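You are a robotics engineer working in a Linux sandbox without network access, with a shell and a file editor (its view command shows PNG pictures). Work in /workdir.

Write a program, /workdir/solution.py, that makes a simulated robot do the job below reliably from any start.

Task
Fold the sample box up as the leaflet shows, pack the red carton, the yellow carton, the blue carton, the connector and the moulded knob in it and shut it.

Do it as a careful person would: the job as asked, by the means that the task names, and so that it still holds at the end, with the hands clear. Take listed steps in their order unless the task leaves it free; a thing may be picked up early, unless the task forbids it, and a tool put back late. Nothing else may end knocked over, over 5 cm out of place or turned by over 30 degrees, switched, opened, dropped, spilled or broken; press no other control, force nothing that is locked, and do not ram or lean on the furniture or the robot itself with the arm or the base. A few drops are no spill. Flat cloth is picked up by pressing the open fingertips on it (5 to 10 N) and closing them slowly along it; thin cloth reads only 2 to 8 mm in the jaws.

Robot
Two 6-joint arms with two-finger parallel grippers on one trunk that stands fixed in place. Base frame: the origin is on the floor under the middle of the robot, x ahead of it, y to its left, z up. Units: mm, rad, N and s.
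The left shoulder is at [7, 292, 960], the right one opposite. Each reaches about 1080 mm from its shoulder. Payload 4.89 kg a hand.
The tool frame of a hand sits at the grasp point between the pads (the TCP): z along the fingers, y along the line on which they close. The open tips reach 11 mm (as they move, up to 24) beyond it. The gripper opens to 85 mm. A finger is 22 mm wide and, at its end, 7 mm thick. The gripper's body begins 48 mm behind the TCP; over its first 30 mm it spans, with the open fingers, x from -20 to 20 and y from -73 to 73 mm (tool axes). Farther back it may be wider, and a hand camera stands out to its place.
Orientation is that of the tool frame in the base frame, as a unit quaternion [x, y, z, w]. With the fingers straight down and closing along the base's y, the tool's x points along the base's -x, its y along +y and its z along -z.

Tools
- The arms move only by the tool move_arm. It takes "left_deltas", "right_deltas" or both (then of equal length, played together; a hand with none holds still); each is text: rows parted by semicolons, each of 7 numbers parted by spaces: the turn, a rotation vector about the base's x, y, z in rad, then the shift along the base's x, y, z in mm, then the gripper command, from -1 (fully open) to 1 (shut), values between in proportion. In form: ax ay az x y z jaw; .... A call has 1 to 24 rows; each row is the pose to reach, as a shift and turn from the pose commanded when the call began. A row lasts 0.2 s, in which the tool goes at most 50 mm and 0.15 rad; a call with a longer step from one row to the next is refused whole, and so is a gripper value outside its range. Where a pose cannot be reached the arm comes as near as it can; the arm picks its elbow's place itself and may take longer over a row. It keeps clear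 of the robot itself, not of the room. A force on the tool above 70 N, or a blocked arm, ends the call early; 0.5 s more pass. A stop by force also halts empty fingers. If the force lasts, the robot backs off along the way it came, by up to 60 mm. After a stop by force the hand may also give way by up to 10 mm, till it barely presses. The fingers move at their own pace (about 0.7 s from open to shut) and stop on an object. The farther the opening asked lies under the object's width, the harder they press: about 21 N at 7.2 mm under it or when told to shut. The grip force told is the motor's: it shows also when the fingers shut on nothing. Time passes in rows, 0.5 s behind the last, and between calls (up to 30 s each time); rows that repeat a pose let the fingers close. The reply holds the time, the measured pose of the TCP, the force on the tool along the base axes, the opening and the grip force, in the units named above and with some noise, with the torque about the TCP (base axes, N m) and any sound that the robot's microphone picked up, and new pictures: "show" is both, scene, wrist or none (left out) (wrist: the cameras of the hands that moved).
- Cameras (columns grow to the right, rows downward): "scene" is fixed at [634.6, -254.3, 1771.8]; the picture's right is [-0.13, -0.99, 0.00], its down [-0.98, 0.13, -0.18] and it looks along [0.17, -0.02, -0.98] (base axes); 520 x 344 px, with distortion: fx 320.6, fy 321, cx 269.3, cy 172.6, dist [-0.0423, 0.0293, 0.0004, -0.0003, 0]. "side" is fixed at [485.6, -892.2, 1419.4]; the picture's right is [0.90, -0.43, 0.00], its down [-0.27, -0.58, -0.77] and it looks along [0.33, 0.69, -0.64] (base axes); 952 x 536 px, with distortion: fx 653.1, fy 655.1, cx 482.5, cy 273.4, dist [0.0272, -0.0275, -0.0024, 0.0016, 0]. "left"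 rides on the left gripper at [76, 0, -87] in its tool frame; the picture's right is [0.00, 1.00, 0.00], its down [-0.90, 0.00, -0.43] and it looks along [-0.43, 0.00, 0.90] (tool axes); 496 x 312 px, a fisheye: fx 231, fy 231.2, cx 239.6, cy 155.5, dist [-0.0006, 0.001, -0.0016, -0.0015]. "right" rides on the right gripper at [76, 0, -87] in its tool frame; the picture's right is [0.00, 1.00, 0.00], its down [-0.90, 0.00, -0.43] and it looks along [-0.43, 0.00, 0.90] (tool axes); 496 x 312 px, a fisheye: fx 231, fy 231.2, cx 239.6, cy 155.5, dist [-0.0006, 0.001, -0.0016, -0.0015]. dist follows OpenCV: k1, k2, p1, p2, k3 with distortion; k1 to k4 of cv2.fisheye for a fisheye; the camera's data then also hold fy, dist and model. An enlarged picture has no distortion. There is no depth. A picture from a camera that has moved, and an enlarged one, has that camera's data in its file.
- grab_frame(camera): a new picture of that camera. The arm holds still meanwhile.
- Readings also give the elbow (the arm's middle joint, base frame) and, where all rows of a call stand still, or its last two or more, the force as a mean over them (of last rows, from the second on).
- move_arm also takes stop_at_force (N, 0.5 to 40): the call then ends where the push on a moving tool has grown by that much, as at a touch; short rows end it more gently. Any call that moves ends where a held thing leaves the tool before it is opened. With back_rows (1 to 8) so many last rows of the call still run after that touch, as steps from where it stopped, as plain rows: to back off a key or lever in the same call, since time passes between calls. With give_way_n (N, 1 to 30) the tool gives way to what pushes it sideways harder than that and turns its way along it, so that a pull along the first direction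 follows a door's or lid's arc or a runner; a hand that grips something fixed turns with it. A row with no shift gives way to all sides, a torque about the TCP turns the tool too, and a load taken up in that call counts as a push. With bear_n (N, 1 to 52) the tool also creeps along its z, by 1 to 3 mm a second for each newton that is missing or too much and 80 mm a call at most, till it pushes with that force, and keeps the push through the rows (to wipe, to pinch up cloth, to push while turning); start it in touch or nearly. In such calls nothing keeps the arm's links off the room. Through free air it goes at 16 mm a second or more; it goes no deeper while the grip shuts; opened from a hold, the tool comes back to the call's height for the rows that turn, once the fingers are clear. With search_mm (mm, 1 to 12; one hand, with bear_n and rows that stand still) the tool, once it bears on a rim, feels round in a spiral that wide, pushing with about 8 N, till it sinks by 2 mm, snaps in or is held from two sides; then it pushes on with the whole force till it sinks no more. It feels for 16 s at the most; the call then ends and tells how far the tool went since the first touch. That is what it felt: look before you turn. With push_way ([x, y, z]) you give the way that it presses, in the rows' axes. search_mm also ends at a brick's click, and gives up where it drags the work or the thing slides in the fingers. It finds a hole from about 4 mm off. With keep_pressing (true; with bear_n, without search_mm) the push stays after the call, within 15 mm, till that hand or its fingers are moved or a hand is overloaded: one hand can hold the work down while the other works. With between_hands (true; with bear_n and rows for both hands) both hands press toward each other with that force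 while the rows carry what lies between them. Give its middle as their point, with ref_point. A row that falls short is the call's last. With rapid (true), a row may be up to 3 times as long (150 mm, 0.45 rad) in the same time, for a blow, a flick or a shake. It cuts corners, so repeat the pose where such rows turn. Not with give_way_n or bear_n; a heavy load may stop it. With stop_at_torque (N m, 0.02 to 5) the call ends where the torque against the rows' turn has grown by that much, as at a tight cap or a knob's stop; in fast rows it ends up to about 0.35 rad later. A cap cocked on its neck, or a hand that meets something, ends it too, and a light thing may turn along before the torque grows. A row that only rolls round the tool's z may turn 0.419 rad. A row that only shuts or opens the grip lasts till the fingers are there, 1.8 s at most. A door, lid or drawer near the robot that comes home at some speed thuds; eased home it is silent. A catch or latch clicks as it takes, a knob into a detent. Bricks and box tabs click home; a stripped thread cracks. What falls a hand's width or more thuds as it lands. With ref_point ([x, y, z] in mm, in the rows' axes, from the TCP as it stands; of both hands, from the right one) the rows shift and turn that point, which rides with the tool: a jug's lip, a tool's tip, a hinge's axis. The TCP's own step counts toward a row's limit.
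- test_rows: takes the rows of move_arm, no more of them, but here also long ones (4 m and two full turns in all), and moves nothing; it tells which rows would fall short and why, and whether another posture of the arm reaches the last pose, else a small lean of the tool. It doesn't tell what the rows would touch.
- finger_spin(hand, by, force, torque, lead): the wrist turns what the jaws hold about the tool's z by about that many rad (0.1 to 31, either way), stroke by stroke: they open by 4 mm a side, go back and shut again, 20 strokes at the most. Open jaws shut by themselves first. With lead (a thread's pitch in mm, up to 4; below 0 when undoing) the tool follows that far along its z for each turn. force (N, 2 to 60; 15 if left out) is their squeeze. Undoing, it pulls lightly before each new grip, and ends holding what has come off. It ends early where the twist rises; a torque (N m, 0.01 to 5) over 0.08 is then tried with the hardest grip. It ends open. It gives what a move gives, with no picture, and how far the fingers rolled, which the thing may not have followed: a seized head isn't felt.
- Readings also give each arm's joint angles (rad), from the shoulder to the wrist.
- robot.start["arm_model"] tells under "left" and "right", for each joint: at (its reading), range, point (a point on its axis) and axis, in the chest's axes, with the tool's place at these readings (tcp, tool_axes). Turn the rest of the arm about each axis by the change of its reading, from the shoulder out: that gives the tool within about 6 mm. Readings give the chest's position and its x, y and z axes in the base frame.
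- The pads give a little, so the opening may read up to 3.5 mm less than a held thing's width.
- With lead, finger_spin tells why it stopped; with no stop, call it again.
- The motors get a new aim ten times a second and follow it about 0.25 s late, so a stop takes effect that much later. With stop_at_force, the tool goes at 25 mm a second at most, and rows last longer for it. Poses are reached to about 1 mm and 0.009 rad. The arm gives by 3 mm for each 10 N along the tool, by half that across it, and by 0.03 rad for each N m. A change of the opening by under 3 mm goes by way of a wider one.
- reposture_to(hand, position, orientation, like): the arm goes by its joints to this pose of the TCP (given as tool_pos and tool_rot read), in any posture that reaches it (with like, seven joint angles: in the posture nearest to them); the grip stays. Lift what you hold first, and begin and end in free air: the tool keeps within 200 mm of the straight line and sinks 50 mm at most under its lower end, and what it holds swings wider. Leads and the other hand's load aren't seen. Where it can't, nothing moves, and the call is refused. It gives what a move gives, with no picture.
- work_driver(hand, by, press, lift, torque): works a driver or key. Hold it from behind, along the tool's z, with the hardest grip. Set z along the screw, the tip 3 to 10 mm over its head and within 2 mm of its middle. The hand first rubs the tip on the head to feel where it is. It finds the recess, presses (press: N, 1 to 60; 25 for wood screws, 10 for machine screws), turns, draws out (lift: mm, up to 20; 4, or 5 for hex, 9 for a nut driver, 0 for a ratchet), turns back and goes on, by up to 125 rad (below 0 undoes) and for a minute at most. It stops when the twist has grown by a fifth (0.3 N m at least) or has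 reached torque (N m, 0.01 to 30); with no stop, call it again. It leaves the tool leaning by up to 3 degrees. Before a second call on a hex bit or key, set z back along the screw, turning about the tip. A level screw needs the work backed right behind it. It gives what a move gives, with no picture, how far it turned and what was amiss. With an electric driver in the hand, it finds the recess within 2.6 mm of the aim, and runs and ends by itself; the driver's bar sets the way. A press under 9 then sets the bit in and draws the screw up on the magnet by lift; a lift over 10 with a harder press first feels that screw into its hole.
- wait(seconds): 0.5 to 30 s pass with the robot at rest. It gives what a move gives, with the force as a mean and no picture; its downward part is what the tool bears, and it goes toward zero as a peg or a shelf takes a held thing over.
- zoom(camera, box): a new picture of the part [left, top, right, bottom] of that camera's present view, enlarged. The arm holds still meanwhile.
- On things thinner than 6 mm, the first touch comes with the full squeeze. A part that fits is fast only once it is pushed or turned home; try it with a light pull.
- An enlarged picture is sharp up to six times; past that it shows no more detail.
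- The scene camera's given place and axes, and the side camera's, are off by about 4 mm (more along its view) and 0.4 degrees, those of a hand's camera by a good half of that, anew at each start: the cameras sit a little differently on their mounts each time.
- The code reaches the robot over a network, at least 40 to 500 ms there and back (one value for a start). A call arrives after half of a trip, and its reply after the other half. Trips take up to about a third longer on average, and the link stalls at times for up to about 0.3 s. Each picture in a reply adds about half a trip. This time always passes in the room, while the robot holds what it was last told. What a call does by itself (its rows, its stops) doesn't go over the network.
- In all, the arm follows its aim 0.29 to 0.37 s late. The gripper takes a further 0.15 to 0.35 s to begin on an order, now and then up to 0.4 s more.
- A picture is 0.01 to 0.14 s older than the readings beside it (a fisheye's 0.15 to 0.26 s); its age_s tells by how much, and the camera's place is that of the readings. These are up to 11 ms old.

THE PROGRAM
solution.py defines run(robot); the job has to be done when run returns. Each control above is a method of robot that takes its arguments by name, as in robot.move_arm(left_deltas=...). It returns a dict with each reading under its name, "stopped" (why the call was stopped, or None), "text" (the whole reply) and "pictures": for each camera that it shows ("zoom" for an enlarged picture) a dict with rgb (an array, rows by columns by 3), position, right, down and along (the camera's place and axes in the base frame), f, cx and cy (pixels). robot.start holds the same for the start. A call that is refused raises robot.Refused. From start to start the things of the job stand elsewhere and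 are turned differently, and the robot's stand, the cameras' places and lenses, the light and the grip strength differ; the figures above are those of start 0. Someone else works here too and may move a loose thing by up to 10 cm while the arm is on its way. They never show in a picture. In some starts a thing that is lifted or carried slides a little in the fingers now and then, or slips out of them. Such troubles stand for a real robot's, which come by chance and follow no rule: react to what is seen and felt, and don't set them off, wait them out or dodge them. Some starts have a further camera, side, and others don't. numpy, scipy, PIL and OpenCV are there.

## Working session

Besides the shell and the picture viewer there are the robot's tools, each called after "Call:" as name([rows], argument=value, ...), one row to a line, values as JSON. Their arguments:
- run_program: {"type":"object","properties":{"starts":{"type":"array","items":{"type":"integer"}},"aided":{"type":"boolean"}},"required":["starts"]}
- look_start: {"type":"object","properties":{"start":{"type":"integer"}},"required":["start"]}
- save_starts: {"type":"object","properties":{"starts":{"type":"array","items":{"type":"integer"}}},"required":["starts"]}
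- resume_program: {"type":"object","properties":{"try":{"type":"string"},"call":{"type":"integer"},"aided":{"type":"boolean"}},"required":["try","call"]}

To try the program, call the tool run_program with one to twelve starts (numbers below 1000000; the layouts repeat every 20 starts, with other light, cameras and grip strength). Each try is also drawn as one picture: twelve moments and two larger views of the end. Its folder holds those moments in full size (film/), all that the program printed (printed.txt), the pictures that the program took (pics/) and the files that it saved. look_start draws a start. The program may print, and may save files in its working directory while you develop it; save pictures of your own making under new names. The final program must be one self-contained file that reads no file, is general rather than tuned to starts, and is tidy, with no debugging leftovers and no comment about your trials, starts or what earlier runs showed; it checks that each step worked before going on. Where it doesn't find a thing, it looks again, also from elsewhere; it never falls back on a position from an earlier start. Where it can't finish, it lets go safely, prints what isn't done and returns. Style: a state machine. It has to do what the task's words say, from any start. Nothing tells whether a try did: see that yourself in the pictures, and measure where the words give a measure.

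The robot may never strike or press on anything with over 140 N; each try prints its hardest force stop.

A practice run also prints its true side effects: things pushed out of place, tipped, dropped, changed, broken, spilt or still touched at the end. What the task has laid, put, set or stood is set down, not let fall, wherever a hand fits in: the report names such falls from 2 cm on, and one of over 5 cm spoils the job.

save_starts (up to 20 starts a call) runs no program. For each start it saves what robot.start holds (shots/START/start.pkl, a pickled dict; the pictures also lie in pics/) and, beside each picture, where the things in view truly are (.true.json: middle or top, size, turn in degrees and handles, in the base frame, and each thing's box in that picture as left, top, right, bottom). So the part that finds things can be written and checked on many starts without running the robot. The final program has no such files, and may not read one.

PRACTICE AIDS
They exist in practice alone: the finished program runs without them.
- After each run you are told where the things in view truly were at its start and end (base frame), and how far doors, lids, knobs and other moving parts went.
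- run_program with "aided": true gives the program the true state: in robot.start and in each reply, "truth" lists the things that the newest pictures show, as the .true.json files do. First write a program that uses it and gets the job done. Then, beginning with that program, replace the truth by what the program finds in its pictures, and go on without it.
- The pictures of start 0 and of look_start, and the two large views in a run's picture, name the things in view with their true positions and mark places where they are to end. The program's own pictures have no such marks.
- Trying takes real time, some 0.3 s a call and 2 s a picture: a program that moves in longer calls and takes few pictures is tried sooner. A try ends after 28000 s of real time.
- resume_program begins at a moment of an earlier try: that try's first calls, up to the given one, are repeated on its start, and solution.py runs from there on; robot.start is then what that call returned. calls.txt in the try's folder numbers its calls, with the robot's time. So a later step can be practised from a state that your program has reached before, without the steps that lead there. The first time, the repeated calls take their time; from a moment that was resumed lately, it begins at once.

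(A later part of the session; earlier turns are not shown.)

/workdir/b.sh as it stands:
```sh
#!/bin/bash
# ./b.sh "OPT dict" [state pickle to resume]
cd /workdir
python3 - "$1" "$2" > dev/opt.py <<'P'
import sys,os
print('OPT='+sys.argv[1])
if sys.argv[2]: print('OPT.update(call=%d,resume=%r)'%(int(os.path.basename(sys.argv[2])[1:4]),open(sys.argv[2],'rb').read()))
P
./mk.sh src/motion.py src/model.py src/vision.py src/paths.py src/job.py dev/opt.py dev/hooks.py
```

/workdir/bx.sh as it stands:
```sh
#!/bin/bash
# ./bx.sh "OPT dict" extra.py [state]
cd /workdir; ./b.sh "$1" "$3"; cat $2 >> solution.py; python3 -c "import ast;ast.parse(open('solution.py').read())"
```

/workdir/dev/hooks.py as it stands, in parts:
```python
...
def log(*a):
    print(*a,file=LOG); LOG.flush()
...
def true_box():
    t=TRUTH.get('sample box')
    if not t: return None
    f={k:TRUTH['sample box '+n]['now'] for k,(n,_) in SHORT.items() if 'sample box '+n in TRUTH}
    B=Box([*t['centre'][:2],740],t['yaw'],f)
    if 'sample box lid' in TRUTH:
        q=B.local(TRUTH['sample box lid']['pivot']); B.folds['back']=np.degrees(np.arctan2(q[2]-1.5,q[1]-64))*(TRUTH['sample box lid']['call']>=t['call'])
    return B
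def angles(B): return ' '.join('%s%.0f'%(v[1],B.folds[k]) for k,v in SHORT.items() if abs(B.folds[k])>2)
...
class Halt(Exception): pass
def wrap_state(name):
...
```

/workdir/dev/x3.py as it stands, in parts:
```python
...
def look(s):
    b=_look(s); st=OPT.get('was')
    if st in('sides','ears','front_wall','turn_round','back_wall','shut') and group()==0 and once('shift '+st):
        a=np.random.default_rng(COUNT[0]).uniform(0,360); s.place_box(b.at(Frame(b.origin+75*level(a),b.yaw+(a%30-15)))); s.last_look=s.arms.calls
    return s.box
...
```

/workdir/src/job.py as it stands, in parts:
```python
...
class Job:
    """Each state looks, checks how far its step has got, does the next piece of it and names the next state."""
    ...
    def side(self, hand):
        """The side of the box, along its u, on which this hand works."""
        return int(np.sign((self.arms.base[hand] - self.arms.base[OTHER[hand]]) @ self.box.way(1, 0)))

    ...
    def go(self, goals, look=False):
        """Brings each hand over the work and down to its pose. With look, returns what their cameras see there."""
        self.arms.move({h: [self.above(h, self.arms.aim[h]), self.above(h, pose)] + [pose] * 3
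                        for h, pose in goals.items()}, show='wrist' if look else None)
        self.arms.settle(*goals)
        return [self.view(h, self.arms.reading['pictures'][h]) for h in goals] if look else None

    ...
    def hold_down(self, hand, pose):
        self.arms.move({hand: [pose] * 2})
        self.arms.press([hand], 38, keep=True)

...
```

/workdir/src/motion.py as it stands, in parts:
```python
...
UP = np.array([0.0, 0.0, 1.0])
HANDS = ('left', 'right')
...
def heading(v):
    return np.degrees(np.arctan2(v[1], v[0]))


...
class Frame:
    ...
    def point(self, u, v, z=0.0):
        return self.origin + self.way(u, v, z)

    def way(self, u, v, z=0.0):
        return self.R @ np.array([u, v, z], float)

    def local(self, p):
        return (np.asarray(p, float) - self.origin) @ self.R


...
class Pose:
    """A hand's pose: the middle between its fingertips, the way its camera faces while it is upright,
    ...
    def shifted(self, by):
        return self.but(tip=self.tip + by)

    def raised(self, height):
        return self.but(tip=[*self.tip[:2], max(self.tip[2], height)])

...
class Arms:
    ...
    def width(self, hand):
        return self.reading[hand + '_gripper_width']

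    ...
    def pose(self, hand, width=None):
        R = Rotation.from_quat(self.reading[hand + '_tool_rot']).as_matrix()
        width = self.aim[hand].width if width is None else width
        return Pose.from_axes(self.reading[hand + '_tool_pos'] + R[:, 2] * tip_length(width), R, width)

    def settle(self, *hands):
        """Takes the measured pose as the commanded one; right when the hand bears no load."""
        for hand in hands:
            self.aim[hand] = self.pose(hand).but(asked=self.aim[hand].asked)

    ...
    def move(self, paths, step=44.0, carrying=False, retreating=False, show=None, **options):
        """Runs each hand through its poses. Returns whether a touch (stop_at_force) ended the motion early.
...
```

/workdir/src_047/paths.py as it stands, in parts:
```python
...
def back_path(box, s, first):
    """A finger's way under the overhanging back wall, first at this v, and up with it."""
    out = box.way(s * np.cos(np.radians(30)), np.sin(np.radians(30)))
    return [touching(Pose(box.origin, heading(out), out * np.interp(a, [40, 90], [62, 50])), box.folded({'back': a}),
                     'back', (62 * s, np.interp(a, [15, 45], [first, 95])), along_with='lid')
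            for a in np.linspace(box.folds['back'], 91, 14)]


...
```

```bash
cd /workdir && cat src/vision.py
```

```text
# ---------------------------------------------------------------- seeing

class View:
    """A picture with its camera. Colours are relative to the table's; mount corrects the camera's given pose."""

    def __init__(self, camera, picture, mount, table_points):
        self.camera, self.picture = camera, picture
        self.remount(mount)
        rgb = picture['rgb'].astype(np.float32) + 1
        self.size = np.array(rgb.shape[1::-1])
        self.colour = rgb / self.table_colour(rgb, table_points)
        self.brightness = self.colour.max(2)
        red, green, blue = self.colour.transpose(2, 0, 1)
        self.brown = red - blue
        self.card = np.clip(np.minimum(self.brown, 4 * (red - green) + 0.1) / (self.brightness + 0.1) / 0.25, 0, 1)
        self.evidence = (2 * self.card - 1) * (self.brightness > 0.25)

    def remount(self, mount):
        given = np.array([self.picture[k] for k in ('right', 'down', 'along')], float)
        self.position = self.picture['position'] + mount[:3] @ given
        self.axes = Rotation.from_rotvec(np.radians(mount[3:])).as_matrix() @ given

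    def table_colour(self, rgb, table_points):
        pixels = self.pixels(table_points)
        pixels = pixels[self.shows(pixels)].astype(int)
        colours = rgb[pixels[:, 1], pixels[:, 0]] if len(pixels) > 30 else rgb[::4, ::4].reshape(-1, 3)
        colours = colours[colours[:, 1] > 0.7 * np.percentile(colours[:, 1], 90)]
        warmth = np.log(colours[:, 0] / colours[:, 2])
        return np.median(colours[warmth < np.percentile(warmth, 15) + 0.15], 0)

    def pixels(self, points):
        x, y, z = np.moveaxis((np.asarray(points, float) - self.position) @ self.axes.T, -1, 0)
        lens, k = self.picture, self.picture.get('dist', np.zeros(5))
        if lens.get('model') == 'fisheye':
            r = np.hypot(x, y) + 1e-9
            angle = np.minimum(np.arctan2(r, z), 1.5)
            scale = angle * np.polyval([*k[3::-1], 1], angle ** 2) / r
            a, b = x * scale, y * scale
        else:
            a, b = np.clip(x / np.maximum(z, 1), -2, 2), np.clip(y / np.maximum(z, 1), -2, 2)
            r2 = a * a + b * b
            scale = np.polyval([k[4], k[1], k[0], 1], r2)
            a, b = (a * scale + 2 * k[2] * a * b + k[3] * (r2 + 2 * a * a),
                    b * scale + 2 * k[3] * a * b + k[2] * (r2 + 2 * b * b))
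        return np.stack([lens['f'] * a + lens['cx'], lens.get('fy', lens['f']) * b + lens['cy']], -1)

    def shows(self, pixels, margin=2):
        return ((pixels >= margin) & (pixels <= self.size - 1 - margin)).all(-1)

    def onto_table(self, points, height):
        """Where the lines of sight through these points meet the table top."""
        rays = points - self.position
        return self.position + rays * ((height - self.position[2]) / rays[..., 2:])

    def silhouette(self, box):
        mask = np.zeros(self.size[::-1], np.uint8)
        for offset in (-CARD / 2, CARD / 2):
            for outline in box.outlines(offset).values():
                ends = np.roll(outline, -1, 0)
                points = (outline[:, None] + (ends - outline)[:, None] * np.arange(6)[:, None] / 6).reshape(-1, 3)
                cv2.fillPoly(mask, [np.round(self.pixels(points) * 16).astype(np.int32)], 1, shift=4)
        return mask.astype(np.float32)

    def response(self, name):
        """How much each pixel looks like the named thing, from 0 to 1."""
        red, green, blue = self.colour.transpose(2, 0, 1)
        if 'knob' in name:
            around = cv2.morphologyEx(self.brightness, cv2.MORPH_CLOSE, np.ones((65, 65), np.uint8))
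            grey = np.clip(2 - 8 * (self.brightness - self.colour.min(2)) / (self.brightness + 0.25), 0, 1)
            dark = np.clip((0.85 - self.brightness / around) / 0.4, 0, 1) * grey
            # The fingers are dark too, but belong to far larger patches.
            patches = ndimage.label((dark > 0.75) | (self.brightness < 0.2))[0]
            large = (np.bincount(patches.ravel()) > 4000)[patches] & (patches > 0)
            return dark * ~ndimage.binary_dilation(large, iterations=4)
        amount = {'red carton': np.minimum(red - green, red + blue - 2 * green),
                  'yellow carton': 1.5 * np.minimum(green - blue - 1.8 * (red - green), red - blue),
                  'blue carton': np.minimum(blue - green, red + blue - 2 * green),
                  'connector': green - np.maximum(red, blue)}[name]
        return np.clip(amount / (self.brightness + 0.15) / 0.25, 0, 1)


def sample(image, pixels):
    values = ndimage.map_coordinates(image, [pixels[..., 1].ravel(), pixels[..., 0].ravel()], order=1)
    return values.reshape(pixels.shape[:-1])


def grid(frame, us, vs, z=0.0):
    """Points of a frame; rows go with v, columns with u."""
    u, v = np.meshgrid(us, vs)
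    return frame.origin + np.stack([u, v, np.full(u.shape, z)], -1) @ frame.R.T


def search_box(view, box, span, trust=0.0):
    """The pose near the given one at which the box's silhouette best matches the card in the view;
    trust is what half a turn from the given pose costs."""
    cell, half = 5.0, 60
    steps = np.arange(-half - int(span / cell), half + int(span / cell) + 1) * cell
    seen = sample(view.card, view.pixels(grid(Frame(box.origin, 0), steps, steps))).astype(np.float32)
    best = (-1.0, box)
    for yaw in np.arange(0, 360, 4.0):
        mask = np.zeros((2 * half + 1,) * 2, np.uint8)
        for outline in Box(box.origin, yaw, box.folds).outlines().values():
            cells = (view.onto_table(outline, box.origin[2]) - box.origin)[:, :2] / cell + half
            cv2.fillPoly(mask, [np.round(cells).astype(np.int32)], 1)
        band = cv2.dilate(mask, np.ones((9, 9), np.uint8)) - mask
        template = (mask / mask.sum() - band / band.sum()).astype(np.float32)
        _, score, _, (column, row) = cv2.minMaxLoc(cv2.matchTemplate(seen, template, cv2.TM_CCORR))
        score -= trust * abs(wrap(yaw - box.yaw)) / 180
        if score > best[0]:
            best = (score, Box(box.origin + [steps[column + half], steps[row + half], 0], yaw, box.folds))
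    return best


def rim_points():
    """Points along the panels' outlines: their panel, their flat place and the outward direction there."""
    owners, places, outward = [], [], []
    for index, (_, _, _, outline) in enumerate(PANELS.values()):
        outline = np.array(outline, float)
        sense = np.sign(cv2.contourArea(outline.astype(np.float32), True))
        for a, b in zip(outline, np.roll(outline, -1, 0)):
            count = int(np.linalg.norm(b - a) / 6)
            for k in range(count):
                owners.append(index)
                places.append([*(a + (b - a) * (k + 1) / (count + 1)), 0])
                outward.append(unit([b[1] - a[1], a[0] - b[0], 0]) * sense)
    return np.array(owners), np.array(places), np.array(outward)


RIM_OWNERS, RIM_PLACES, RIM_OUTWARD = rim_points()


def placed_rim(box, chosen, places):
    turns, shifts = (np.array(x)[RIM_OWNERS[chosen]] for x in zip(*box.placements().values()))
    return np.einsum('nij,nj->ni', turns, places) + shifts


class EdgeMatch:
    """The points of the box's rim that a view should show against the background, and where it does show them."""

    def __init__(self, view, box, reach):
        self.view, every = view, np.arange(len(RIM_OWNERS))
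        at = lambda shift: view.pixels(placed_rim(box, every, RIM_PLACES + shift))
        middle = at(0)
        along = at(np.cross(UP, RIM_OUTWARD)) - middle
        normal = along[:, ::-1] * [1, -1] / np.linalg.norm(along, axis=1, keepdims=True)
        mask = view.silhouette(box)
        thickness = np.abs(((at(UP * CARD) - middle) * normal).sum(1))
        beyond = lambda sign: sum(sample(mask, middle + sign * normal * (thickness[:, None] / 2 + d)) for d in (2, 4))
        normal *= np.where(beyond(1) > beyond(-1), -1, 1)[:, None]
        free = (beyond(1) < 0.3) & (beyond(-1) > 1.7) & view.shows(middle, reach + 3)

        # The card's face ends at its nearer rim; its cut edge, where seen, is darker and counts in part.
        world = placed_rim(box, every, RIM_PLACES)
        near = np.sign(((placed_rim(box, every, RIM_PLACES + UP) - world) * (view.position - world)).sum(1))
        cut_seen = ((at(UP * near[:, None]) - middle) * normal).sum(1) < 0
        places = RIM_PLACES + UP * (near * CARD * np.where(cut_seen, 0.5 - CUT_SHARE, 0.5))[:, None]
        expected = view.pixels(placed_rim(box, every, places))

        offsets = np.arange(-reach - 3, reach + 3.01, 0.5)
        line = expected[:, None] + normal[:, None] * offsets[:, None]
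        drop = -ndimage.gaussian_filter1d(sample(view.brown, line), 1.6, axis=1, order=1, mode='nearest')
        card, light = sample(view.card, line), sample(view.brightness, line)
        plausible = (card[:, :-12] > 0.5) & (card[:, 12:] < 0.4) & (light[:, 12:] > 0.25)
        peak = np.argmax(drop[:, 6:-6] * plausible / (1 + (offsets[6:-6] / reach) ** 2), 1)
        before, top, after = (drop[every, peak + k] for k in (5, 6, 7))
        found = free & plausible[every, peak] & (top > 0.012) & (top >= before) & (top >= after)
        shift = offsets[peak + 6] + 0.25 * (before - after) / np.minimum(before - 2 * top + after, -1e-9)

        hidden = ((sample(view.brightness, expected + 3 * normal) < 0.25)
                  | (sample(view.brightness, expected - 3 * normal) < 0.4))
        self.expected = np.flatnonzero(free & ~hidden | found)
        self.chosen, self.places, self.normal = every[found], places[found], normal[found]
        self.seen = (expected + normal * shift[:, None])[found]
        self.spread = np.hypot(0.35, 0.25 * thickness * cut_seen)[found]

    def errors(self, box):
        """The distance of each edge found from the model's, in units of its uncertainty."""
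        pixels = self.view.pixels(placed_rim(box, self.chosen, self.places))
        return ((pixels - self.seen) * self.normal).sum(1) / self.spread


CUT_SHARE = 0.3


def fit_box(views, box, loose=None, mounts=None, height=0.01, reaches=(14, 7, 4, 3)):
    """Fits the box's pose and its loose creases (name: uncertainty) to the edges in the views, and with mounts also
    the cameras' poses. Returns the box and the share of its rim that is where it should be."""
    loose, cameras, start = loose or {}, sorted({v.camera for v in views}) if mounts else [], box
    spreads = np.array([50, 50, 30, height, *loose.values(),
                        *np.ravel([MOUNT_SPREAD[c] for c in cameras])])

    def apply(values):
        x, y, yaw, z, *rest = values * spreads
        for camera, mount in zip(cameras, np.reshape(rest[len(loose):], (-1, 6))):
            mounts[camera] = mount
            for view in views:
                if view.camera == camera:
                    view.remount(mount)
        return Box(start.origin + [x, y, z], start.yaw + yaw,
                   start.folds | {name: start.folds[name] + change for name, change in zip(loose, rest)})

    def errors(values, matches):
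        trial = apply(values)
        return np.concatenate([m.errors(trial) for m in matches])

    values = np.zeros(len(spreads))
    for reach in reaches:
        matches = [EdgeMatch(view, apply(values), reach) for view in views]
        for scale in (2.0 * reach, reach, 0.5 * reach):
            now = errors(values, matches)
            slopes = np.array([errors(values + step, matches) - now for step in np.eye(len(values)) * 1e-4]).T / 1e-4
            weights = 0.25 / (1 + (now / scale) ** 2) ** 2
            values = values - np.linalg.solve(slopes.T * weights @ slopes + np.eye(len(values)),
                                              slopes.T @ (weights * now) + values)
    agreeing = (np.abs(errors(values, matches)) < 3).sum()
    return apply(values), agreeing / max(40, sum(len(m.expected) for m in matches))


MOUNT_SPREAD = {'left': (2, 2, 3, 0.25, 0.25, 0.25), 'right': (2, 2, 3, 0.25, 0.25, 0.25),
                'scene': (4, 4, 6, 0.4, 0.4, 0.4)}


def edge_strength(view, frame, us, vs):
    """For each v, how much darker it gets across the line along u, going toward smaller v."""
    pixels = view.pixels(grid(frame, us, vs))
    light = ndimage.gaussian_filter1d(np.log(sample(view.colour[..., 1], pixels) + 0.1), 1, axis=0, order=1)
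    clear = ndimage.minimum_filter1d(view.shows(pixels), 9, axis=0) & (ndimage.maximum_filter1d(sample(view.card, pixels), 7, axis=0) < 0.5)
    return (np.clip(light, -0.04, 0.04) * clear).sum(1) / np.maximum(clear.sum(1), len(us) / 2) / 0.04


def find_edge(views, frame, turns, us, vs):
    """The table edge that runs most nearly along the frame's u, as a frame on it whose v points onto the table."""
    strength = np.array([sum(edge_strength(view, Frame(frame.origin, frame.yaw + t), us, vs) for view in views)
                         for t in turns]) / len(views)
    row, column = np.unravel_index(np.argmax(strength), strength.shape)
    weights = np.clip(strength - 0.8 * strength.max(), 0, None)
    weights *= (lambda labels: labels == labels[row, column])(ndimage.label(weights > 0)[0])
    turned = Frame(frame.origin, frame.yaw + weights.sum(1) @ turns / weights.sum())
    return strength.max(), Frame(turned.point(0, weights.sum(0) @ vs / weights.sum()), turned.yaw)


def find_side(view, edge, sign):
    """How far the table reaches along its front edge, to the right (sign 1) or left (sign -1)."""
    distances = np.arange(-650, -140, 3.0)
    strength = edge_strength(view, Frame(edge.point(0, 200), edge.yaw + 90 * sign), np.arange(-180, 181, 6.0),
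                             distances)
    strong = np.flatnonzero(strength > max(0.45, 0.6 * strength.max()))
    return -sign * distances[strong[-1] if len(strong) else 0]


def outline_score(view, response, thing, offsets):
    """How well the thing's outline, shifted by each offset, lies on the edge of the response."""
    hull = cv2.convexHull(view.pixels(thing.corners()).astype(np.float32))[:, 0]
    sides = np.roll(hull, -1, 0) - hull
    lengths = np.linalg.norm(sides, axis=1)
    run = (np.arange(40) + 0.5) / 40 * lengths.sum()
    side = np.searchsorted(np.cumsum(lengths), run)
    points = hull[side] + sides[side] * (1 - (np.cumsum(lengths)[side] - run) / lengths[side])[:, None]
    normals = sides[side][:, ::-1] * [1, -1] / lengths[side, None]
    middle = thing.point(0, 0, thing.size[2] / 2)
    points = points + (view.pixels(middle + offsets) - view.pixels(middle))[:, None]
    gap = max(1.0, lengths.sum() / 130)
    return np.clip(sample(response, points - gap * normals) - sample(response, points + gap * normals), 0, 1).mean(1)


def fit_thing(view, guess, span):
    """The best pose of a thing near the guess, lying on any of its faces, and how well it fits."""
    response, (a, b, c) = view.response(guess.name), SIZES[guess.name]
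    best = (-1.0, guess)
    for size, trust in [((a, b, c), 1.0)] + ([] if b < c + 2 or guess.round else [((a, c, b), 0.9), ((b, c, a), 0.9)]):
        thing, step, turns = Thing(guess.name, guess.origin, guess.yaw, size), span / 6, np.arange(-90, 90, 15.0)
        for count in (6, 3, 3):
            offsets = grid(Frame((0, 0, 0), 0), *[np.arange(-count, count + 1) * step] * 2).reshape(-1, 3)
            turns = turns[:1] * 0 if guess.round else turns
            scores = np.array([outline_score(view, response, thing.at(Frame(thing.origin, thing.yaw + t)), offsets)
                               for t in turns])
            row, column = np.unravel_index(np.argmax(scores), scores.shape)
            thing = thing.at(Frame(thing.origin + offsets[column], thing.yaw + turns[row]))
            step, turns = step / 2.5, np.arange(-3, 4) * (turns[-1] - turns[0]) / max(len(turns) - 1, 1) / 3
        best = max(best, (scores.max() * trust, thing), key=lambda x: x[0])
    return best


def search_thing(view, name, places):
    """The best match for the named thing among a grid of places on the table."""
    pixels = view.pixels(places + UP * 10)
    seen = sample(view.response(name), pixels)
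    if 'carton' in name:
        # A label covers all but the rim of a carton's top.
        seen = ndimage.grey_closing(seen, 7)
    blobs = ndimage.gaussian_filter(seen, 3.5) - ndimage.gaussian_filter(seen, 7)
    peaks = np.argwhere((blobs == ndimage.maximum_filter(blobs, 11)) & (blobs > 0.01))
    peaks = sorted(peaks, key=lambda p: -blobs[p[0], p[1]])[:4]
    return max([fit_thing(view, Thing(name, places[row, column], 0), 15) for row, column in peaks],
               key=lambda x: x[0], default=(0.0, None))


def cover(views, box):
    """The pixels of card within the box's silhouettes, less those of anything else that is not dark."""
    return sum(float((view.silhouette(box) * view.evidence).sum()) for view in views)


def nudged(box, step):
    """The box, shifted by about this much in each direction and turned either way."""
    turned = [box.yaw + sign * step / 2.5 for sign in (1, -1)]
    return ([box.at(Frame(box.origin + step * level(box.yaw + way), box.yaw)) for way in range(0, 360, 45)]
            + [box.at(Frame(box.point(0, 40) - 40 * level(yaw + 90), yaw)) for yaw in turned])


def slide_box(views, box):
    """Slides the box to where its silhouettes cover the most card."""
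    for step in (24, 12, 6):
        for _ in range(8):
            best = max([box] + nudged(box, step), key=lambda trial: cover(views, trial))
            if best is box:
                break
            box = best
    return box


def has_moved(views, box):
    return any(all(cover([view], trial) > cover([view], box) for view in views) for trial in nudged(box, 12))


def fold_seen(views, box, name):
    """The angle of a crease at which the box's silhouettes cover the most card."""
    return max([box.folds[name], *np.arange(0, 121, 10.0)],
               key=lambda angle: cover(views, box.folded({name: angle})) - 1.5 * abs(angle - box.folds[name]))


def lid_seen(views, box):
    """The box as it covers the most card, if its lid may stand anywhere and it may have been pushed along."""
    trials = [box.at(Frame(box.point(0, shift), box.yaw)).folded({'back': back, 'lid': lid, 'tuck': 55})
              for shift in range(-48, 13, 12) for back in range(15, 91, 15) for lid in range(0, 91, 15)]
    return slide_box(views, max(trials, key=lambda trial: cover(views, trial)))


def read_box(views, box, unsure):
    """The box as the views show it, given its likely pose and the creases whose angles are in doubt,
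    and the share of its rim that is where it should be."""
    def refined(box, unsure):
        box = fit_box(views, box, reaches=(14, 7))[0]
        for name in unsure * (2 if 'lid' in unsure else 1):
            box = box.folded({name: fold_seen(views, box, name)})
        loose = {name: 8 if name in unsure else 2 for name, angle in box.folds.items()
                 if angle > 2 and not (box.locked and name in LOCKED)}
        return fit_box(views, box, loose, reaches=(7, 4, 3))

    found = refined(box, unsure)
    if found[1] < 0.45:
        found = max(found, refined(slide_box(views, box), unsure), key=lambda fit: fit[1])
    if 'lid' in unsure or found[1] < 0.58 and box.folds['back'] > 10:
        found = max(found, refined(lid_seen(views, box), ['back', 'lid', 'tuck']), key=lambda fit: cover(views, fit[0]))
    return found
```

```bash
cd /workdir && ls runs/051_start11 | grep -v "^[sv][0-9]" ; sed -n 140,147p runs/051_start11/calls.txt | cut -c1-700; cat runs/051_start11/printed.txt | cut -c1-400; ls runs/051_start11/film; ls runs/051_start11 | grep back_wall
```

```text
calls.txt
film
film.png
log.txt
pics
printed.txt
solution.py
140 410.6 s move_arm
141 412.3 s move_arm
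142 414.2 s move_arm
143 416.9 s move_arm
144 420.6 s move_arm
145 423.0 s move_arm
146 424.4 s move_arm
147 425.8 s move_arm
Trouble in raising the sides: the box seems to have moved
Trouble in turning the ears in: the box seems to have moved
Trouble in locking the front wall: the box seems to have moved
Trouble in turning the tray round: the box seems to have moved
Trouble in raising the back wall: the box seems to have moved
Trouble in raising the back wall: stopped in row 14 (right hand): the force on the tool passed its limit at 70 N (the readings are from after the stop); the commanded pose is now the measured one
Trouble in shutting the lid: the box seems to have moved
Trouble in shutting the lid: the wall is not in the jaws
Trouble in shutting the lid: the box seems to have moved
Trouble in shutting the lid: the front wall is not in the jaws
Trouble in shutting the lid: the wall is not in the jaws
Not done: shutting the lid, pressing the front wall down.
00_0s.png
01_29s.png
02_60s.png
03_100s.png
04_146s.png
05_188s.png
06_265s.png
07_335s.png
08_466s.png
09_644s.png
10_716s.png
11_797s.png
s130_back_wall.pkl
s132_back_wall.pkl
s138_back_wall.pkl
s147_back_wall.pkl
s153_back_wall.pkl
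s162_back_wall.pkl
```

```bash
cd /workdir && for r in runs/047_* runs/051_*; do echo -n "$r: "; awk '/---- call/{s=$NF} s=="back_wall" && /wait/{print $5,$6,$7,$8,$9,$10,$11,$12,$13,$14,$15,$16,$17,$18,$19,$20,$21,$22,$23,$24,$25,$26}' $r/log.txt | cut -c1-130 | head -1; done
```

```text
runs/047_start208: l p[ 596.9 -102. 772.1] F[-2.1 1. -0.2] w0.0 q6 -25 r p[ 679.7 -187.4 745.5] F[-7.3 -0.7 38.2] w0.0 q6 -155
runs/047_start211: l p[ 592.8 -112.1 774.6] F[-2.3 0.5 1. ] w0.0 q6 -24 r p[ 677.2 -193.9 745.5] F[-6.3 0.8 35.9] w0.0 q6
runs/047_start212: l p[ 595.6 -127.2 773. ] F[-2.8 0.2 1.2] w0.0 q6 -23 r p[ 680.4 -209.8 745.4] F[-5.6 0.7 34.9] w0.0 q6
runs/047_start213: l p[ 598.2 -129.5 772.1] F[-2.5 -0.9 0.3] w0.1 q6 -23 r p[ 682.7 -213.5 745.6] F[-6.5 -0.3 36.6] w0.4 q6 -157
runs/047_start214: l p[ 596.3 -111.8 773.3] F[-2.4 0.3 -1.5] w0.0 q6 -24 r p[ 680.9 -196.6 745.5] F[-7.5 0.7 37.7] w0.0 q6 -155
runs/047_start215: l p[ 589.2 -122.9 773.2] F[-2.5 0.2 -1. ] w0.0 q6 -22 r p[ 677.5 -202.1 745.3] F[-7.6 -0.3 36.2] w0.0 q6
runs/047_start216: l p[ 594.4 -132.2 772.3] F[-2.3 -0.5 -1.1] w0.1 q6 -23 r p[ 679.7 -211.6 745.4] F[-8.1 0.9 34.7] w0.0 q6 -157
runs/047_start218: l p[ 594.3 -105.6 771.3] F[-2.4 0.5 -1.1] w0.0 q6 -25 r p[ 678.5 -187.7 745.5] F[-7.3 0.5 37.3] w0.0 q6 -154
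runs/047_start219: l p[ 593.5 -163.7 773.8] F[-2.7 0. 0.1] w0.3 q6 -21 r p[ 680.9 -245.6 745.5] F[-4.5 0.3 37.8] w0.0 q6 -160
runs/047_start220: l p[ 595.6 -130.4 772.6] F[-2. 0.2 0.4] w0.0 q6 -23 r p[ 681.4 -213.6 745.6] F[-7.2 0.6 36.4] w0.1 q6 -157
runs/047_start242: l p[611.8 356.7 745.4] F[-6.1 -2.6 36.5] w0.1 q6 -153 r p[562.3 249.8 772.7] F[-1.2 -1.7 1.2] w0.1 q6 -35 | 
runs/047_start262: l p[612. 356.5 745.6] F[-7.1 -2.8 37.4] w0.1 q6 -152 r p[563.5 248.7 772.2] F[-3.2 -0.4 0.6] w0.0 q6 -36 | 
runs/051_start1: l p[ 598.3 -116.6 772.4] F[-2.3 -0.3 -0.5] w0.0 q6 -25 r p[ 680.5 -200. 745.8] F[-5.2 1.9 35.6] w0.0 q6 -155
runs/051_start11: l p[ 595.4 -110.7 771.8] F[-1.7 0.5 0.3] w0.4 q6 -23 r p[ 679.4 -190.1 745.6] F[-7.8 0.9 37. ] w0.1 q6
runs/051_start2: l p[614.8 356.1 745.5] F[-5.7 -2.8 36. ] w0.0 q6 -151 r p[566.8 248.6 772. ] F[-1.9 -0.5 -1.6] w0.0 q6 -37
runs/051_start3: l p[ 592. -115.4 772.6] F[-2.6 0. 0.8] w0.0 q6 -23 r p[ 678.3 -198.2 745.4] F[-6.6 0.3 36.3] w0.0 q6 -156
runs/051_start4: l p[ 600.6 -149.5 772.7] F[-2.2 0.6 -0.2] w0.1 q6 -23 r p[ 684.6 -233.2 745.3] F[-6. 0.9 36.6] w0.0 q6 -158
runs/051_start5: l p[ 597.4 -104.8 772.6] F[-2.5 -0.4 0.1] w0.1 q6 -25 r p[ 682.3 -188. 745.5] F[-4.4 0.4 36.2] w0.0 q6 -155
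```

```bash
cd /workdir && cat > dev/x4.py <<'E'

def back_wall(self):
    box, arms = self.look(), self.arms
    hand, s = self.far, self.side(self.far)
    hold = Pose(box.point(-20 * s, -5, 10), heading(box.way(-0.5 * s, -1)), box.way(-20 * s, -10))
    path = back_path(box, s, max(92, self.edge.local(box.point(62 * s, 95))[1] + 95 + 20))
    outside = path[0].shifted(box.way(55 * s, 15, -4))
    self.go({self.near: hold.shifted(UP * 45), hand: outside.raised(self.table + 60)}, look=True)
    self.hold_down(self.near, hold)
    arms.move({hand: [outside, path[0].shifted(-UP * 4)]})
    def rd(tag):
        log('## R',tag,arms.pose(self.near).tip,arms.reading[self.near+'_wrist_force'],arms.reading[self.near+'_torque'],arms.width(self.near),np.degrees(arms.reading[self.near+'_joint angles']))
    for k in range(14):
        for tag,p in (('up',path),('down',path[::-1])):
            try:
                arms.move({hand: p}, step=25); rd(tag)
            except Setback as e:
                log('## STOP',k,tag,arms.reading['text']); rd(tag)
                arms.settle(*HANDS); arms.move({self.near:[hold]*3}); self.hold_down(self.near, hold); arms.move({hand:[p[-1]]},step=25)
    raise Halt()
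Job.back_wall=back_wall
E
./bx.sh "dict(setbacks=3,help=1)" dev/x4.py runs/051_start11/s138_back_wall.pkl
```

```text
(no output)
```

Call:
resume_program(try="051_start11", call=138, aided=true)

```text
start 11: the program crashed; ended at 406 s after 1 calls; force stops 0; side effects: none; picture: runs/052_start11/film.png
truly, at the start (base frame, mm): sample box middle [746.0, -198.0, 741.0], turned -105.0 degrees; red carton middle [849.0, -392.0, 748.0], turned -39.0 degrees; sample box inside top [748.0, -199.0, 743.0], turned -105.0 degrees; yellow carton middle [919.0, -407.0, 748.0], turned -94.0 degrees; blue carton middle [687.0, -493.0, 748.0], turned -179.0 degrees; connector middle [754.0, 22.0, 748.0], turned 46.0 degrees; moulded knob middle [666.0, 25.0, 748.0], turned 123.0 degrees; sample box left front ear middle [690.0, -73.0, 741.0], turned to -0.0 degrees (shut 90.0, open 0.0); black thumb nut middle [812.0, 314.0, 754.0], turned 180.0 degrees; spacer sleeve middle [863.0, 264.0, 756.0], turned -90.0 degrees; sample box left side middle [773.0, -95.0, 741.0], turned to 0.0 degrees (shut 90.0, open 0.0); spacer sleeve middle [863.0, 318.0, 756.0], turned -90.0 degrees; sample box right front ear middle [636.0, -280.0, 741.0], turned to -0.0 degrees (shut 90.0, open 0.0); black thumb nut middle [812.0, 375.0, 754.0], turned 180.0 degrees; sample box inner wall middle [619.0, -165.0, 741.0], turned to 0.0 degrees (shut 90.0, open 0.0); short brush strip middle [920.0, 290.0, 779.0], turned -90.0 degrees
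truly, at the end (base frame, mm): sample box middle [673.0, -174.0, 742.0], turned 90.0 degrees; red carton middle [849.0, -392.0, 748.0], turned -39.0 degrees; sample box inside top [672.0, -174.0, 743.0], turned 90.0 degrees; yellow carton middle [919.0, -407.0, 748.0], turned -94.0 degrees; blue carton middle [687.0, -493.0, 748.0], turned -179.0 degrees; connector middle [754.0, 22.0, 748.0], turned 46.0 degrees; moulded knob middle [666.0, 25.0, 748.0], turned 123.0 degrees; sample box left lid wing middle [506.0, -255.0, 756.0], turned to 93.4 degrees (shut 90.0, open 0.0); sample box right lid wing middle [507.0, -93.0, 756.0], turned to 93.9 degrees (shut 90.0, open 0.0); sample box left back ear middle [608.0, -238.0, 762.0], turned to 79.1 degrees (shut 90.0, open 0.0); sample box right back ear middle [607.0, -110.0, 762.0], turned to 76.1 degrees (shut 90.0, open 0.0); sample box left side middle [673.0, -261.0, 762.0], turned to 89.0 degrees (shut 90.0, open 0.0); sample box right side middle [674.0, -88.0, 762.0], turned to 89.0 degrees (shut 90.0, open 0.0); sample box lid middle [509.0, -174.0, 741.0], turned to -0.1 degrees (shut 90.0, open 0.0); sample box back wall middle [589.0, -174.0, 741.0], turned to -0.0 degrees (shut 90.0, open 0.0); sample box lid flap middle [439.0, -173.0, 753.0], turned to 47.0 degrees (shut 90.0, open 0.0)
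truly, parts that move: sample box left front ear turns from 90 (shut) to 0 (open) degrees: -0 at the start, -3.5 to 142.1 on the way, 89.5 at the end; sample box left side turns from 90 (shut) to 0 (open) degrees: 0 at the start, -0.2 to 136 on the way, 89 at the end; sample box right front ear turns from 90 (shut) to 0 (open) degrees: -0 at the start, -8.2 to 137.2 on the way, 89.5 at the end; sample box inner wall turns from 90 (shut) to 0 (open) degrees: 0 at the start, 0 to 122.5 on the way, 95.3 at the end; sample box right side turns from 90 (shut) to 0 (open) degrees: 0 at the start, 0 to 138.2 on the way, 89 at the end; sample box front wall turns from 90 (shut) to 0 (open) degrees: -0 at the start, -1.8 to 91.6 on the way, 89.3 at the end; sample box back wall turns from 90 (shut) to 0 (open) degrees: -0 at the start, -0.2 to 0.9 on the way, -0 at the end; sample box wall top turns from 90 (shut) to 0 (open) degrees: -0 at the start, -0 to 89.8 on the way, 83.7 at the end
Traceback (most recent call last):
  File "solution.py", line 1702, in run
    try: _run(robot)
         ~~~~^^^^^^^
  File "solution.py", line 1567, in run
    state = getattr(job, state)()
  File "solution.py", line 1707, in back_wall
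    box, arms = self.look(), self.arms
                ~~~~~~~~~^^
  File "solution.py", line 974, in look
    box, share = read_box(views, self.box, self.unsure)
                 ~~~~~~~~^^^^^^^^^^^^^^^^^^^^^^^^^^^^^^
  File "solution.py", line 1627, in read_box
    dump('look',views); t0=time.process_time()
    ~~~~^^^^^^^^^^^^^^
  File "solution.py", line 1611, in dump
    pickle.dump(dict(kind=kind,call=COUNT[0],pictures=[(v.camera,v.picture) for v in views],truth=dict(TRUTH),job=state_of(JOB[0]),**more),open('v%03d_%s.pkl'%(SHOT[0],kind),'wb'))
                                                                                                                  ~~~~~~~~^^^^^^^^
  File "solution.py", line 1621, in state_of
    def state_of(j): return {k:plain(v) for k,v in vars(j).items() if k not in('arms','scene')}
                                                   ~~~~^^^
TypeError: vars() argument must have __dict__ attribute
```

```bash
cd /workdir && echo "wrap_state('back_wall')" >> dev/x4.py && ./bx.sh "dict(setbacks=3,help=1)" dev/x4.py runs/051_start11/s138_back_wall.pkl
```

```text
(no output)
```

Call:
resume_program(try="051_start11", call=138, aided=true)

```text
start 11: the program ran to its end; ended at 522 s after 37 calls; force stops 1, the hardest at 70 N; side effects: sb box is still touched; picture: runs/053_start11/film.png
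truly, at the start (base frame, mm): sample box middle [746.0, -198.0, 741.0], turned -105.0 degrees; red carton middle [849.0, -392.0, 748.0], turned -39.0 degrees; sample box inside top [748.0, -199.0, 743.0], turned -105.0 degrees; yellow carton middle [919.0, -407.0, 748.0], turned -94.0 degrees; blue carton middle [687.0, -493.0, 748.0], turned -179.0 degrees; connector middle [754.0, 22.0, 748.0], turned 46.0 degrees; moulded knob middle [666.0, 25.0, 748.0], turned 123.0 degrees; sample box left front ear middle [690.0, -73.0, 741.0], turned to -0.0 degrees (shut 90.0, open 0.0); black thumb nut middle [812.0, 314.0, 754.0], turned 180.0 degrees; spacer sleeve middle [863.0, 264.0, 756.0], turned -90.0 degrees; sample box left side middle [773.0, -95.0, 741.0], turned to 0.0 degrees (shut 90.0, open 0.0); spacer sleeve middle [863.0, 318.0, 756.0], turned -90.0 degrees; sample box right front ear middle [636.0, -280.0, 741.0], turned to -0.0 degrees (shut 90.0, open 0.0); black thumb nut middle [812.0, 375.0, 754.0], turned 180.0 degrees; sample box inner wall middle [619.0, -165.0, 741.0], turned to 0.0 degrees (shut 90.0, open 0.0); short brush strip middle [920.0, 290.0, 779.0], turned -90.0 degrees
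truly, at the end (base frame, mm): sample box middle [688.0, -177.0, 741.0], turned 86.0 degrees; red carton middle [849.0, -392.0, 748.0], turned -39.0 degrees; sample box inside top [686.0, -177.0, 743.0], turned 86.0 degrees; yellow carton middle [919.0, -407.0, 748.0], turned -94.0 degrees; blue carton middle [687.0, -493.0, 748.0], turned -179.0 degrees; connector middle [754.0, 22.0, 748.0], turned 46.0 degrees; moulded knob middle [666.0, 25.0, 748.0], turned 123.0 degrees; sample box left side middle [682.0, -264.0, 762.0], turned to 88.0 degrees (shut 90.0, open 0.0); sample box inner wall middle [745.0, -181.0, 764.0], turned to 105.1 degrees (shut 90.0, open 0.0); sample box wall top middle [749.0, -182.0, 784.0], turned to 73.5 degrees (shut 90.0, open 0.0); sample box front wall middle [752.0, -182.0, 762.0], turned to 89.6 degrees (shut 90.0, open 0.0); sample box left front ear middle [744.0, -243.0, 763.0], turned to 89.8 degrees (shut 90.0, open 0.0); sample box left back ear middle [619.0, -237.0, 762.0], turned to 80.2 degrees (shut 90.0, open 0.0); sample box right back ear middle [628.0, -109.0, 763.0], turned to 80.2 degrees (shut 90.0, open 0.0); sample box back wall middle [606.0, -171.0, 751.0], turned to 28.9 degrees (shut 90.0, open 0.0); sample box right lid wing middle [548.0, -86.0, 805.0], turned to 93.7 degrees (shut 90.0, open 0.0)
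truly, parts that move: sample box left front ear turns from 90 (shut) to 0 (open) degrees: -0 at the start, -0 to 89.9 on the way, 89.8 at the end; sample box left side turns from 90 (shut) to 0 (open) degrees: 0 at the start, 0 to 89 on the way, 88 at the end; sample box right front ear turns from 90 (shut) to 0 (open) degrees: -0 at the start, -0 to -0 on the way, -0 at the end; sample box inner wall turns from 90 (shut) to 0 (open) degrees: 0 at the start, 0 to 105.1 on the way, 105.1 at the end; sample box wall top turns from 90 (shut) to 0 (open) degrees: 83.7 at the start, 73.5 to 83.7 on the way, 73.5 at the end; sample box front wall turns from 90 (shut) to 0 (open) degrees: 89.3 at the start, 89.3 to 89.6 on the way, 89.6 at the end; sample box right side turns from 90 (shut) to 0 (open) degrees: 89 at the start, 89 to 89 on the way, 89 at the end; sample box right back ear turns from 90 (shut) to 0 (open) degrees: 76.1 at the start, 76.1 to 86.6 on the way, 80.2 at the end
```

```bash
cd /workdir && d=$(ls -d runs/*|tail -1); echo $d; grep -A22 "## STOP" $d/log.txt | cut -c1-300 | head -60; grep "## R" $d/log.txt | cut -c1-170
```

```text
runs/053_start11
## STOP 0 up t: 420.5
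left_tool_pos: [583.6, -97.6, 784.5]
left_tool_rot: [0.451, 0.782, -0.215, 0.372]
left_wrist_force: [-2.6, 0.9, -1.2]
left_torque: [0.05, 0.04, 0.01]
left_gripper_width: 0.0
left_grip_force: 23.9
left_joint angles: [0.449, 0.88, 0.0, 1.888, 3.56, 1.119, -0.405]
left_elbow: [352.8, 271.2, 1230.1]
right_tool_pos: [688.6, -202.0, 769.1]
right_tool_rot: [0.955, -0.226, -0.114, -0.152]
right_wrist_force: [1.0, -0.8, 3.2]
right_torque: [-0.01, -0.04, 0.02]
right_gripper_width: 0.0
right_grip_force: 24.4
right_joint angles: [0.002, 0.723, 0.0, 1.606, 2.171, 1.222, -2.704]
right_elbow: [344.8, -411.2, 1277.8]
left joints allow a turn about the tool's z of: [2.618, -3.316]
chest position: [-0.0, 0.2, 959.9]
chest axes: [[1.0, 0.0, 0.0001], [0.0, 1.0, -0.0001], [-0.0001, 0.0001, 1.0]]
stops so far: 1, the hardest at 70 N
stopped in row 14 (right hand): the force on the tool passed its limit at 70 N (the readings are from after the stop); the commanded pose is now the measured one
## R up [ 685.  -193.8  746.8] [1.0, -0.8, 3.2] [-0.01, -0.04, 0.02] 0.0 [   0.1   41.4    0.    92.   124.4   70.  -154.9]
## R up [ 685.  -193.8  746.8] [1.0, -0.8, 3.2] [-0.01, -0.04, 0.02] 0.0 [   0.1   41.4    0.    92.   124.4   70.  -154.9]
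## R down [ 679.  -194.3  745.4] [-5.7, 0.1, 39.8] [0.11, -0.01, 0.01] 0.0 [  -0.1   41.3    0.    92.5  123.9   69.7 -155.2]
## R up [ 679.1 -194.4  745.4] [-6.6, 0.6, 37.8] [0.11, -0.07, 0.0] 0.0 [  -0.1   41.4    0.    92.5  124.    69.7 -155.2]
## R down [ 679.3 -194.4  745.4] [-5.1, 0.4, 37.7] [0.14, -0.05, 0.05] 0.0 [  -0.1   41.3    0.    92.5  124.1   69.7 -155.2]
## R up [ 679.5 -194.5  745.4] [-4.7, 0.1, 37.8] [0.11, -0.1, 0.04] 0.0 [  -0.1   41.4    0.    92.5  124.1   69.7 -155.2]
## R down [ 679.9 -194.5  745.5] [-4.6, 0.5, 39.0] [0.08, -0.1, 0.04] 0.0 [  -0.1   41.4    0.    92.5  124.1   69.7 -155.2]
## R up [ 680.1 -194.6  745.5] [-2.3, 0.1, 37.9] [0.08, -0.15, 0.03] 0.0 [  -0.1   41.4    0.    92.5  124.2   69.7 -155.2]
## R down [ 680.2 -194.6  745.5] [-3.1, 0.0, 37.1] [0.08, -0.13, 0.01] 0.0 [  -0.1   41.4    0.    92.5  124.2   69.7 -155.2]
## R up [ 680.4 -194.7  745.5] [-2.4, -0.1, 37.5] [0.09, -0.15, 0.01] 0.0 [  -0.1   41.4    0.    92.5  124.2   69.7 -155.2]
## R down [ 680.5 -194.7  745.5] [-2.9, -0.5, 37.3] [0.04, -0.13, 0.03] 0.0 [  -0.1   41.4    0.    92.5  124.3   69.7 -155.2]
## R up [ 680.5 -194.7  745.5] [-1.2, -1.1, 38.4] [0.11, -0.11, 0.01] 0.0 [  -0.1   41.4    0.    92.5  124.3   69.8 -155.2]
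## R down [ 680.6 -194.7  745.2] [-1.8, -0.2, 36.7] [0.07, -0.15, 0.04] 0.0 [  -0.1   41.4    0.    92.5  124.3   69.7 -155.2]
## R up [ 680.7 -194.8  745.2] [-1.4, 0.5, 37.4] [0.06, -0.14, 0.0] 0.0 [  -0.1   41.4    0.    92.5  124.3   69.8 -155.2]
## R down [ 680.8 -194.8  745.2] [-1.6, -0.7, 37.6] [0.04, -0.14, 0.02] 0.0 [  -0.1   41.4    0.    92.5  124.3   69.8 -155.2]
## R up [ 680.9 -194.8  745.2] [-1.1, -0.4, 37.8] [0.06, -0.13, -0.02] 0.0 [  -0.1   41.4    0.    92.5  124.3   69.7 -155.2]
## R down [ 680.9 -194.8  745.2] [-0.9, -0.2, 37.7] [0.07, -0.16, -0.01] 0.0 [  -0.1   41.4    0.    92.5  124.4   69.8 -155.2]
## R up [ 680.9 -194.8  745.2] [0.0, -0.4, 36.8] [0.07, -0.16, 0.01] 0.0 [  -0.1   41.4    0.    92.5  124.4   69.7 -155.2]
## R down [ 681.  -194.8  745.2] [-1.3, -0.2, 36.4] [0.08, -0.15, 0.0] 0.0 [  -0.1   41.4    0.    92.5  124.4   69.8 -155.2]
## R up [ 681.  -194.9  745.2] [-0.8, 0.9, 37.5] [0.08, -0.18, -0.03] 0.0 [  -0.1   41.4    0.    92.5  124.4   69.8 -155.2]
## R down [ 681.2 -194.8  745.2] [-0.3, 0.0, 36.4] [0.07, -0.14, -0.03] 0.0 [  -0.1   41.4    0.    92.5  124.4   69.8 -155.2]
## R up [ 681.2 -194.8  745.2] [-0.1, 0.2, 36.9] [0.08, -0.17, 0.03] 0.0 [  -0.1   41.4    0.    92.5  124.4   69.8 -155.2]
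## R down [ 681.2 -194.8  745.2] [-0.3, -0.2, 36.4] [0.05, -0.15, 0.0] 0.0 [  -0.1   41.4    0.    92.5  124.4   69.8 -155.2]
## R up [ 681.3 -194.7  745.5] [-0.9, -0.2, 36.9] [0.05, -0.14, 0.03] 0.0 [  -0.1   41.4    0.    92.5  124.4   69.8 -155.2]
## R down [ 681.3 -194.7  745.5] [-0.5, 0.0, 37.5] [0.07, -0.17, -0.03] 0.0 [  -0.1   41.4    0.    92.5  124.4   69.8 -155.2]
## R up [ 681.3 -194.8  745.5] [-0.8, 0.2, 35.9] [0.08, -0.2, -0.03] 0.0 [  -0.1   41.4    0.    92.5  124.4   69.8 -155.2]
## R down [ 681.3 -194.8  745.5] [-1.4, 0.0, 36.6] [0.06, -0.21, -0.01] 0.0 [  -0.1   41.4    0.    92.5  124.4   69.8 -155.2]
## R up [ 681.3 -194.8  745.5] [-0.6, 0.6, 36.6] [0.09, -0.18, -0.01] 0.0 [  -0.1   41.4    0.    92.5  124.5   69.8 -155.1]
## R down [ 681.4 -194.7  745.5] [0.7, -0.3, 36.6] [0.11, -0.15, 0.0] 0.0 [  -0.1   41.4    0.    92.5  124.4   69.8 -155.2]
```

```bash
cd /workdir && cat > dev/x4.py <<'E'

def back_wall(self):
    box, arms = self.look(), self.arms
    hand, s = self.far, self.side(self.far)
    hold = Pose(box.point(-20 * s, -5, 10), heading(box.way(-0.5 * s, -1)), box.way(-20 * s, -10))
    path = back_path(box, s, max(92, self.edge.local(box.point(62 * s, 95))[1] + 95 + 20))
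    outside = path[0].shifted(box.way(55 * s, 15, -4))
    self.go({self.near: hold.shifted(UP * 45), hand: outside.raised(self.table + 60)}, look=True)
    self.hold_down(self.near, hold)
    arms.move({hand: [outside, path[0].shifted(-UP * 4)]})
    def rd(tag):
        log('## R',tag,box.local(arms.pose(self.near).tip),arms.reading[self.near+'_wrist_force'],arms.reading[self.near+'_torque'],'L',box.local(arms.pose(hand).tip),box.local(arms.aim[hand].tip),arms.reading[hand+'_wrist_force'],angles(true_box()))
    rd('start')
    for k in range(14):
        try:
            arms.move({hand: path[k:k+1]}, step=25, show='both'); rd(k)
        except Setback as e:
            log('## STOP',k,arms.reading['text'][-200:]); rd(k); break
    raise Halt()
Job.back_wall=back_wall
wrap_state('back_wall')
E
./bx.sh "dict(setbacks=3,help=1)" dev/x4.py runs/051_start11/s138_back_wall.pkl
```

```text
(no output)
```

Call:
resume_program(try="051_start11", call=138, aided=true)

```text
start 11: the program ran to its end; ended at 432 s after 19 calls; force stops 0; side effects: sb box is still touched; sb box back is still touched; sb box lid is still touched; picture: runs/054_start11/film.png
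truly, at the start (base frame, mm): sample box middle [746.0, -198.0, 741.0], turned -105.0 degrees; red carton middle [849.0, -392.0, 748.0], turned -39.0 degrees; sample box inside top [748.0, -199.0, 743.0], turned -105.0 degrees; yellow carton middle [919.0, -407.0, 748.0], turned -94.0 degrees; blue carton middle [687.0, -493.0, 748.0], turned -179.0 degrees; connector middle [754.0, 22.0, 748.0], turned 46.0 degrees; moulded knob middle [666.0, 25.0, 748.0], turned 123.0 degrees; sample box left front ear middle [690.0, -73.0, 741.0], turned to -0.0 degrees (shut 90.0, open 0.0); black thumb nut middle [812.0, 314.0, 754.0], turned 180.0 degrees; spacer sleeve middle [863.0, 264.0, 756.0], turned -90.0 degrees; sample box left side middle [773.0, -95.0, 741.0], turned to 0.0 degrees (shut 90.0, open 0.0); spacer sleeve middle [863.0, 318.0, 756.0], turned -90.0 degrees; sample box right front ear middle [636.0, -280.0, 741.0], turned to -0.0 degrees (shut 90.0, open 0.0); black thumb nut middle [812.0, 375.0, 754.0], turned 180.0 degrees; sample box inner wall middle [619.0, -165.0, 741.0], turned to 0.0 degrees (shut 90.0, open 0.0); short brush strip middle [920.0, 290.0, 779.0], turned -90.0 degrees
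truly, at the end (base frame, mm): sample box middle [676.0, -174.0, 741.0], turned 89.0 degrees; red carton middle [849.0, -392.0, 748.0], turned -39.0 degrees; sample box inside top [674.0, -174.0, 743.0], turned 89.0 degrees; yellow carton middle [919.0, -407.0, 748.0], turned -94.0 degrees; blue carton middle [687.0, -493.0, 748.0], turned -179.0 degrees; connector middle [754.0, 22.0, 748.0], turned 46.0 degrees; moulded knob middle [666.0, 25.0, 748.0], turned 123.0 degrees; sample box right back ear middle [615.0, -110.0, 762.0], turned to 88.6 degrees (shut 90.0, open 0.0); sample box inner wall middle [733.0, -175.0, 763.0], turned to 98.3 degrees (shut 90.0, open 0.0); sample box wall top middle [737.0, -175.0, 783.0], turned to 80.6 degrees (shut 90.0, open 0.0); sample box left side middle [675.0, -262.0, 762.0], turned to 88.3 degrees (shut 90.0, open 0.0); sample box front wall middle [740.0, -175.0, 762.0], turned to 89.4 degrees (shut 90.0, open 0.0); sample box left front ear middle [736.0, -236.0, 763.0], turned to 89.8 degrees (shut 90.0, open 0.0); sample box right lid wing middle [612.0, -93.0, 845.0], turned to 93.9 degrees (shut 90.0, open 0.0); sample box left back ear middle [614.0, -238.0, 762.0], turned to 88.6 degrees (shut 90.0, open 0.0); sample box back wall middle [609.0, -174.0, 762.0], turned to 81.1 degrees (shut 90.0, open 0.0)
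truly, parts that move: sample box left front ear turns from 90 (shut) to 0 (open) degrees: -0 at the start, -0 to 89.8 on the way, 89.8 at the end; sample box left side turns from 90 (shut) to 0 (open) degrees: 0 at the start, 0 to 89 on the way, 88.3 at the end; sample box right front ear turns from 90 (shut) to 0 (open) degrees: -0 at the start, -0 to -0 on the way, -0 at the end; sample box inner wall turns from 90 (shut) to 0 (open) degrees: 0 at the start, 0 to 98.3 on the way, 98.3 at the end; sample box wall top turns from 90 (shut) to 0 (open) degrees: 83.7 at the start, 80.6 to 83.7 on the way, 80.6 at the end; sample box front wall turns from 90 (shut) to 0 (open) degrees: 89.3 at the start, 89.3 to 89.4 on the way, 89.4 at the end; sample box right side turns from 90 (shut) to 0 (open) degrees: 89 at the start, 89 to 89 on the way, 89 at the end; sample box right back ear turns from 90 (shut) to 0 (open) degrees: 76.1 at the start, 76.1 to 88.6 on the way, 88.6 at the end
```

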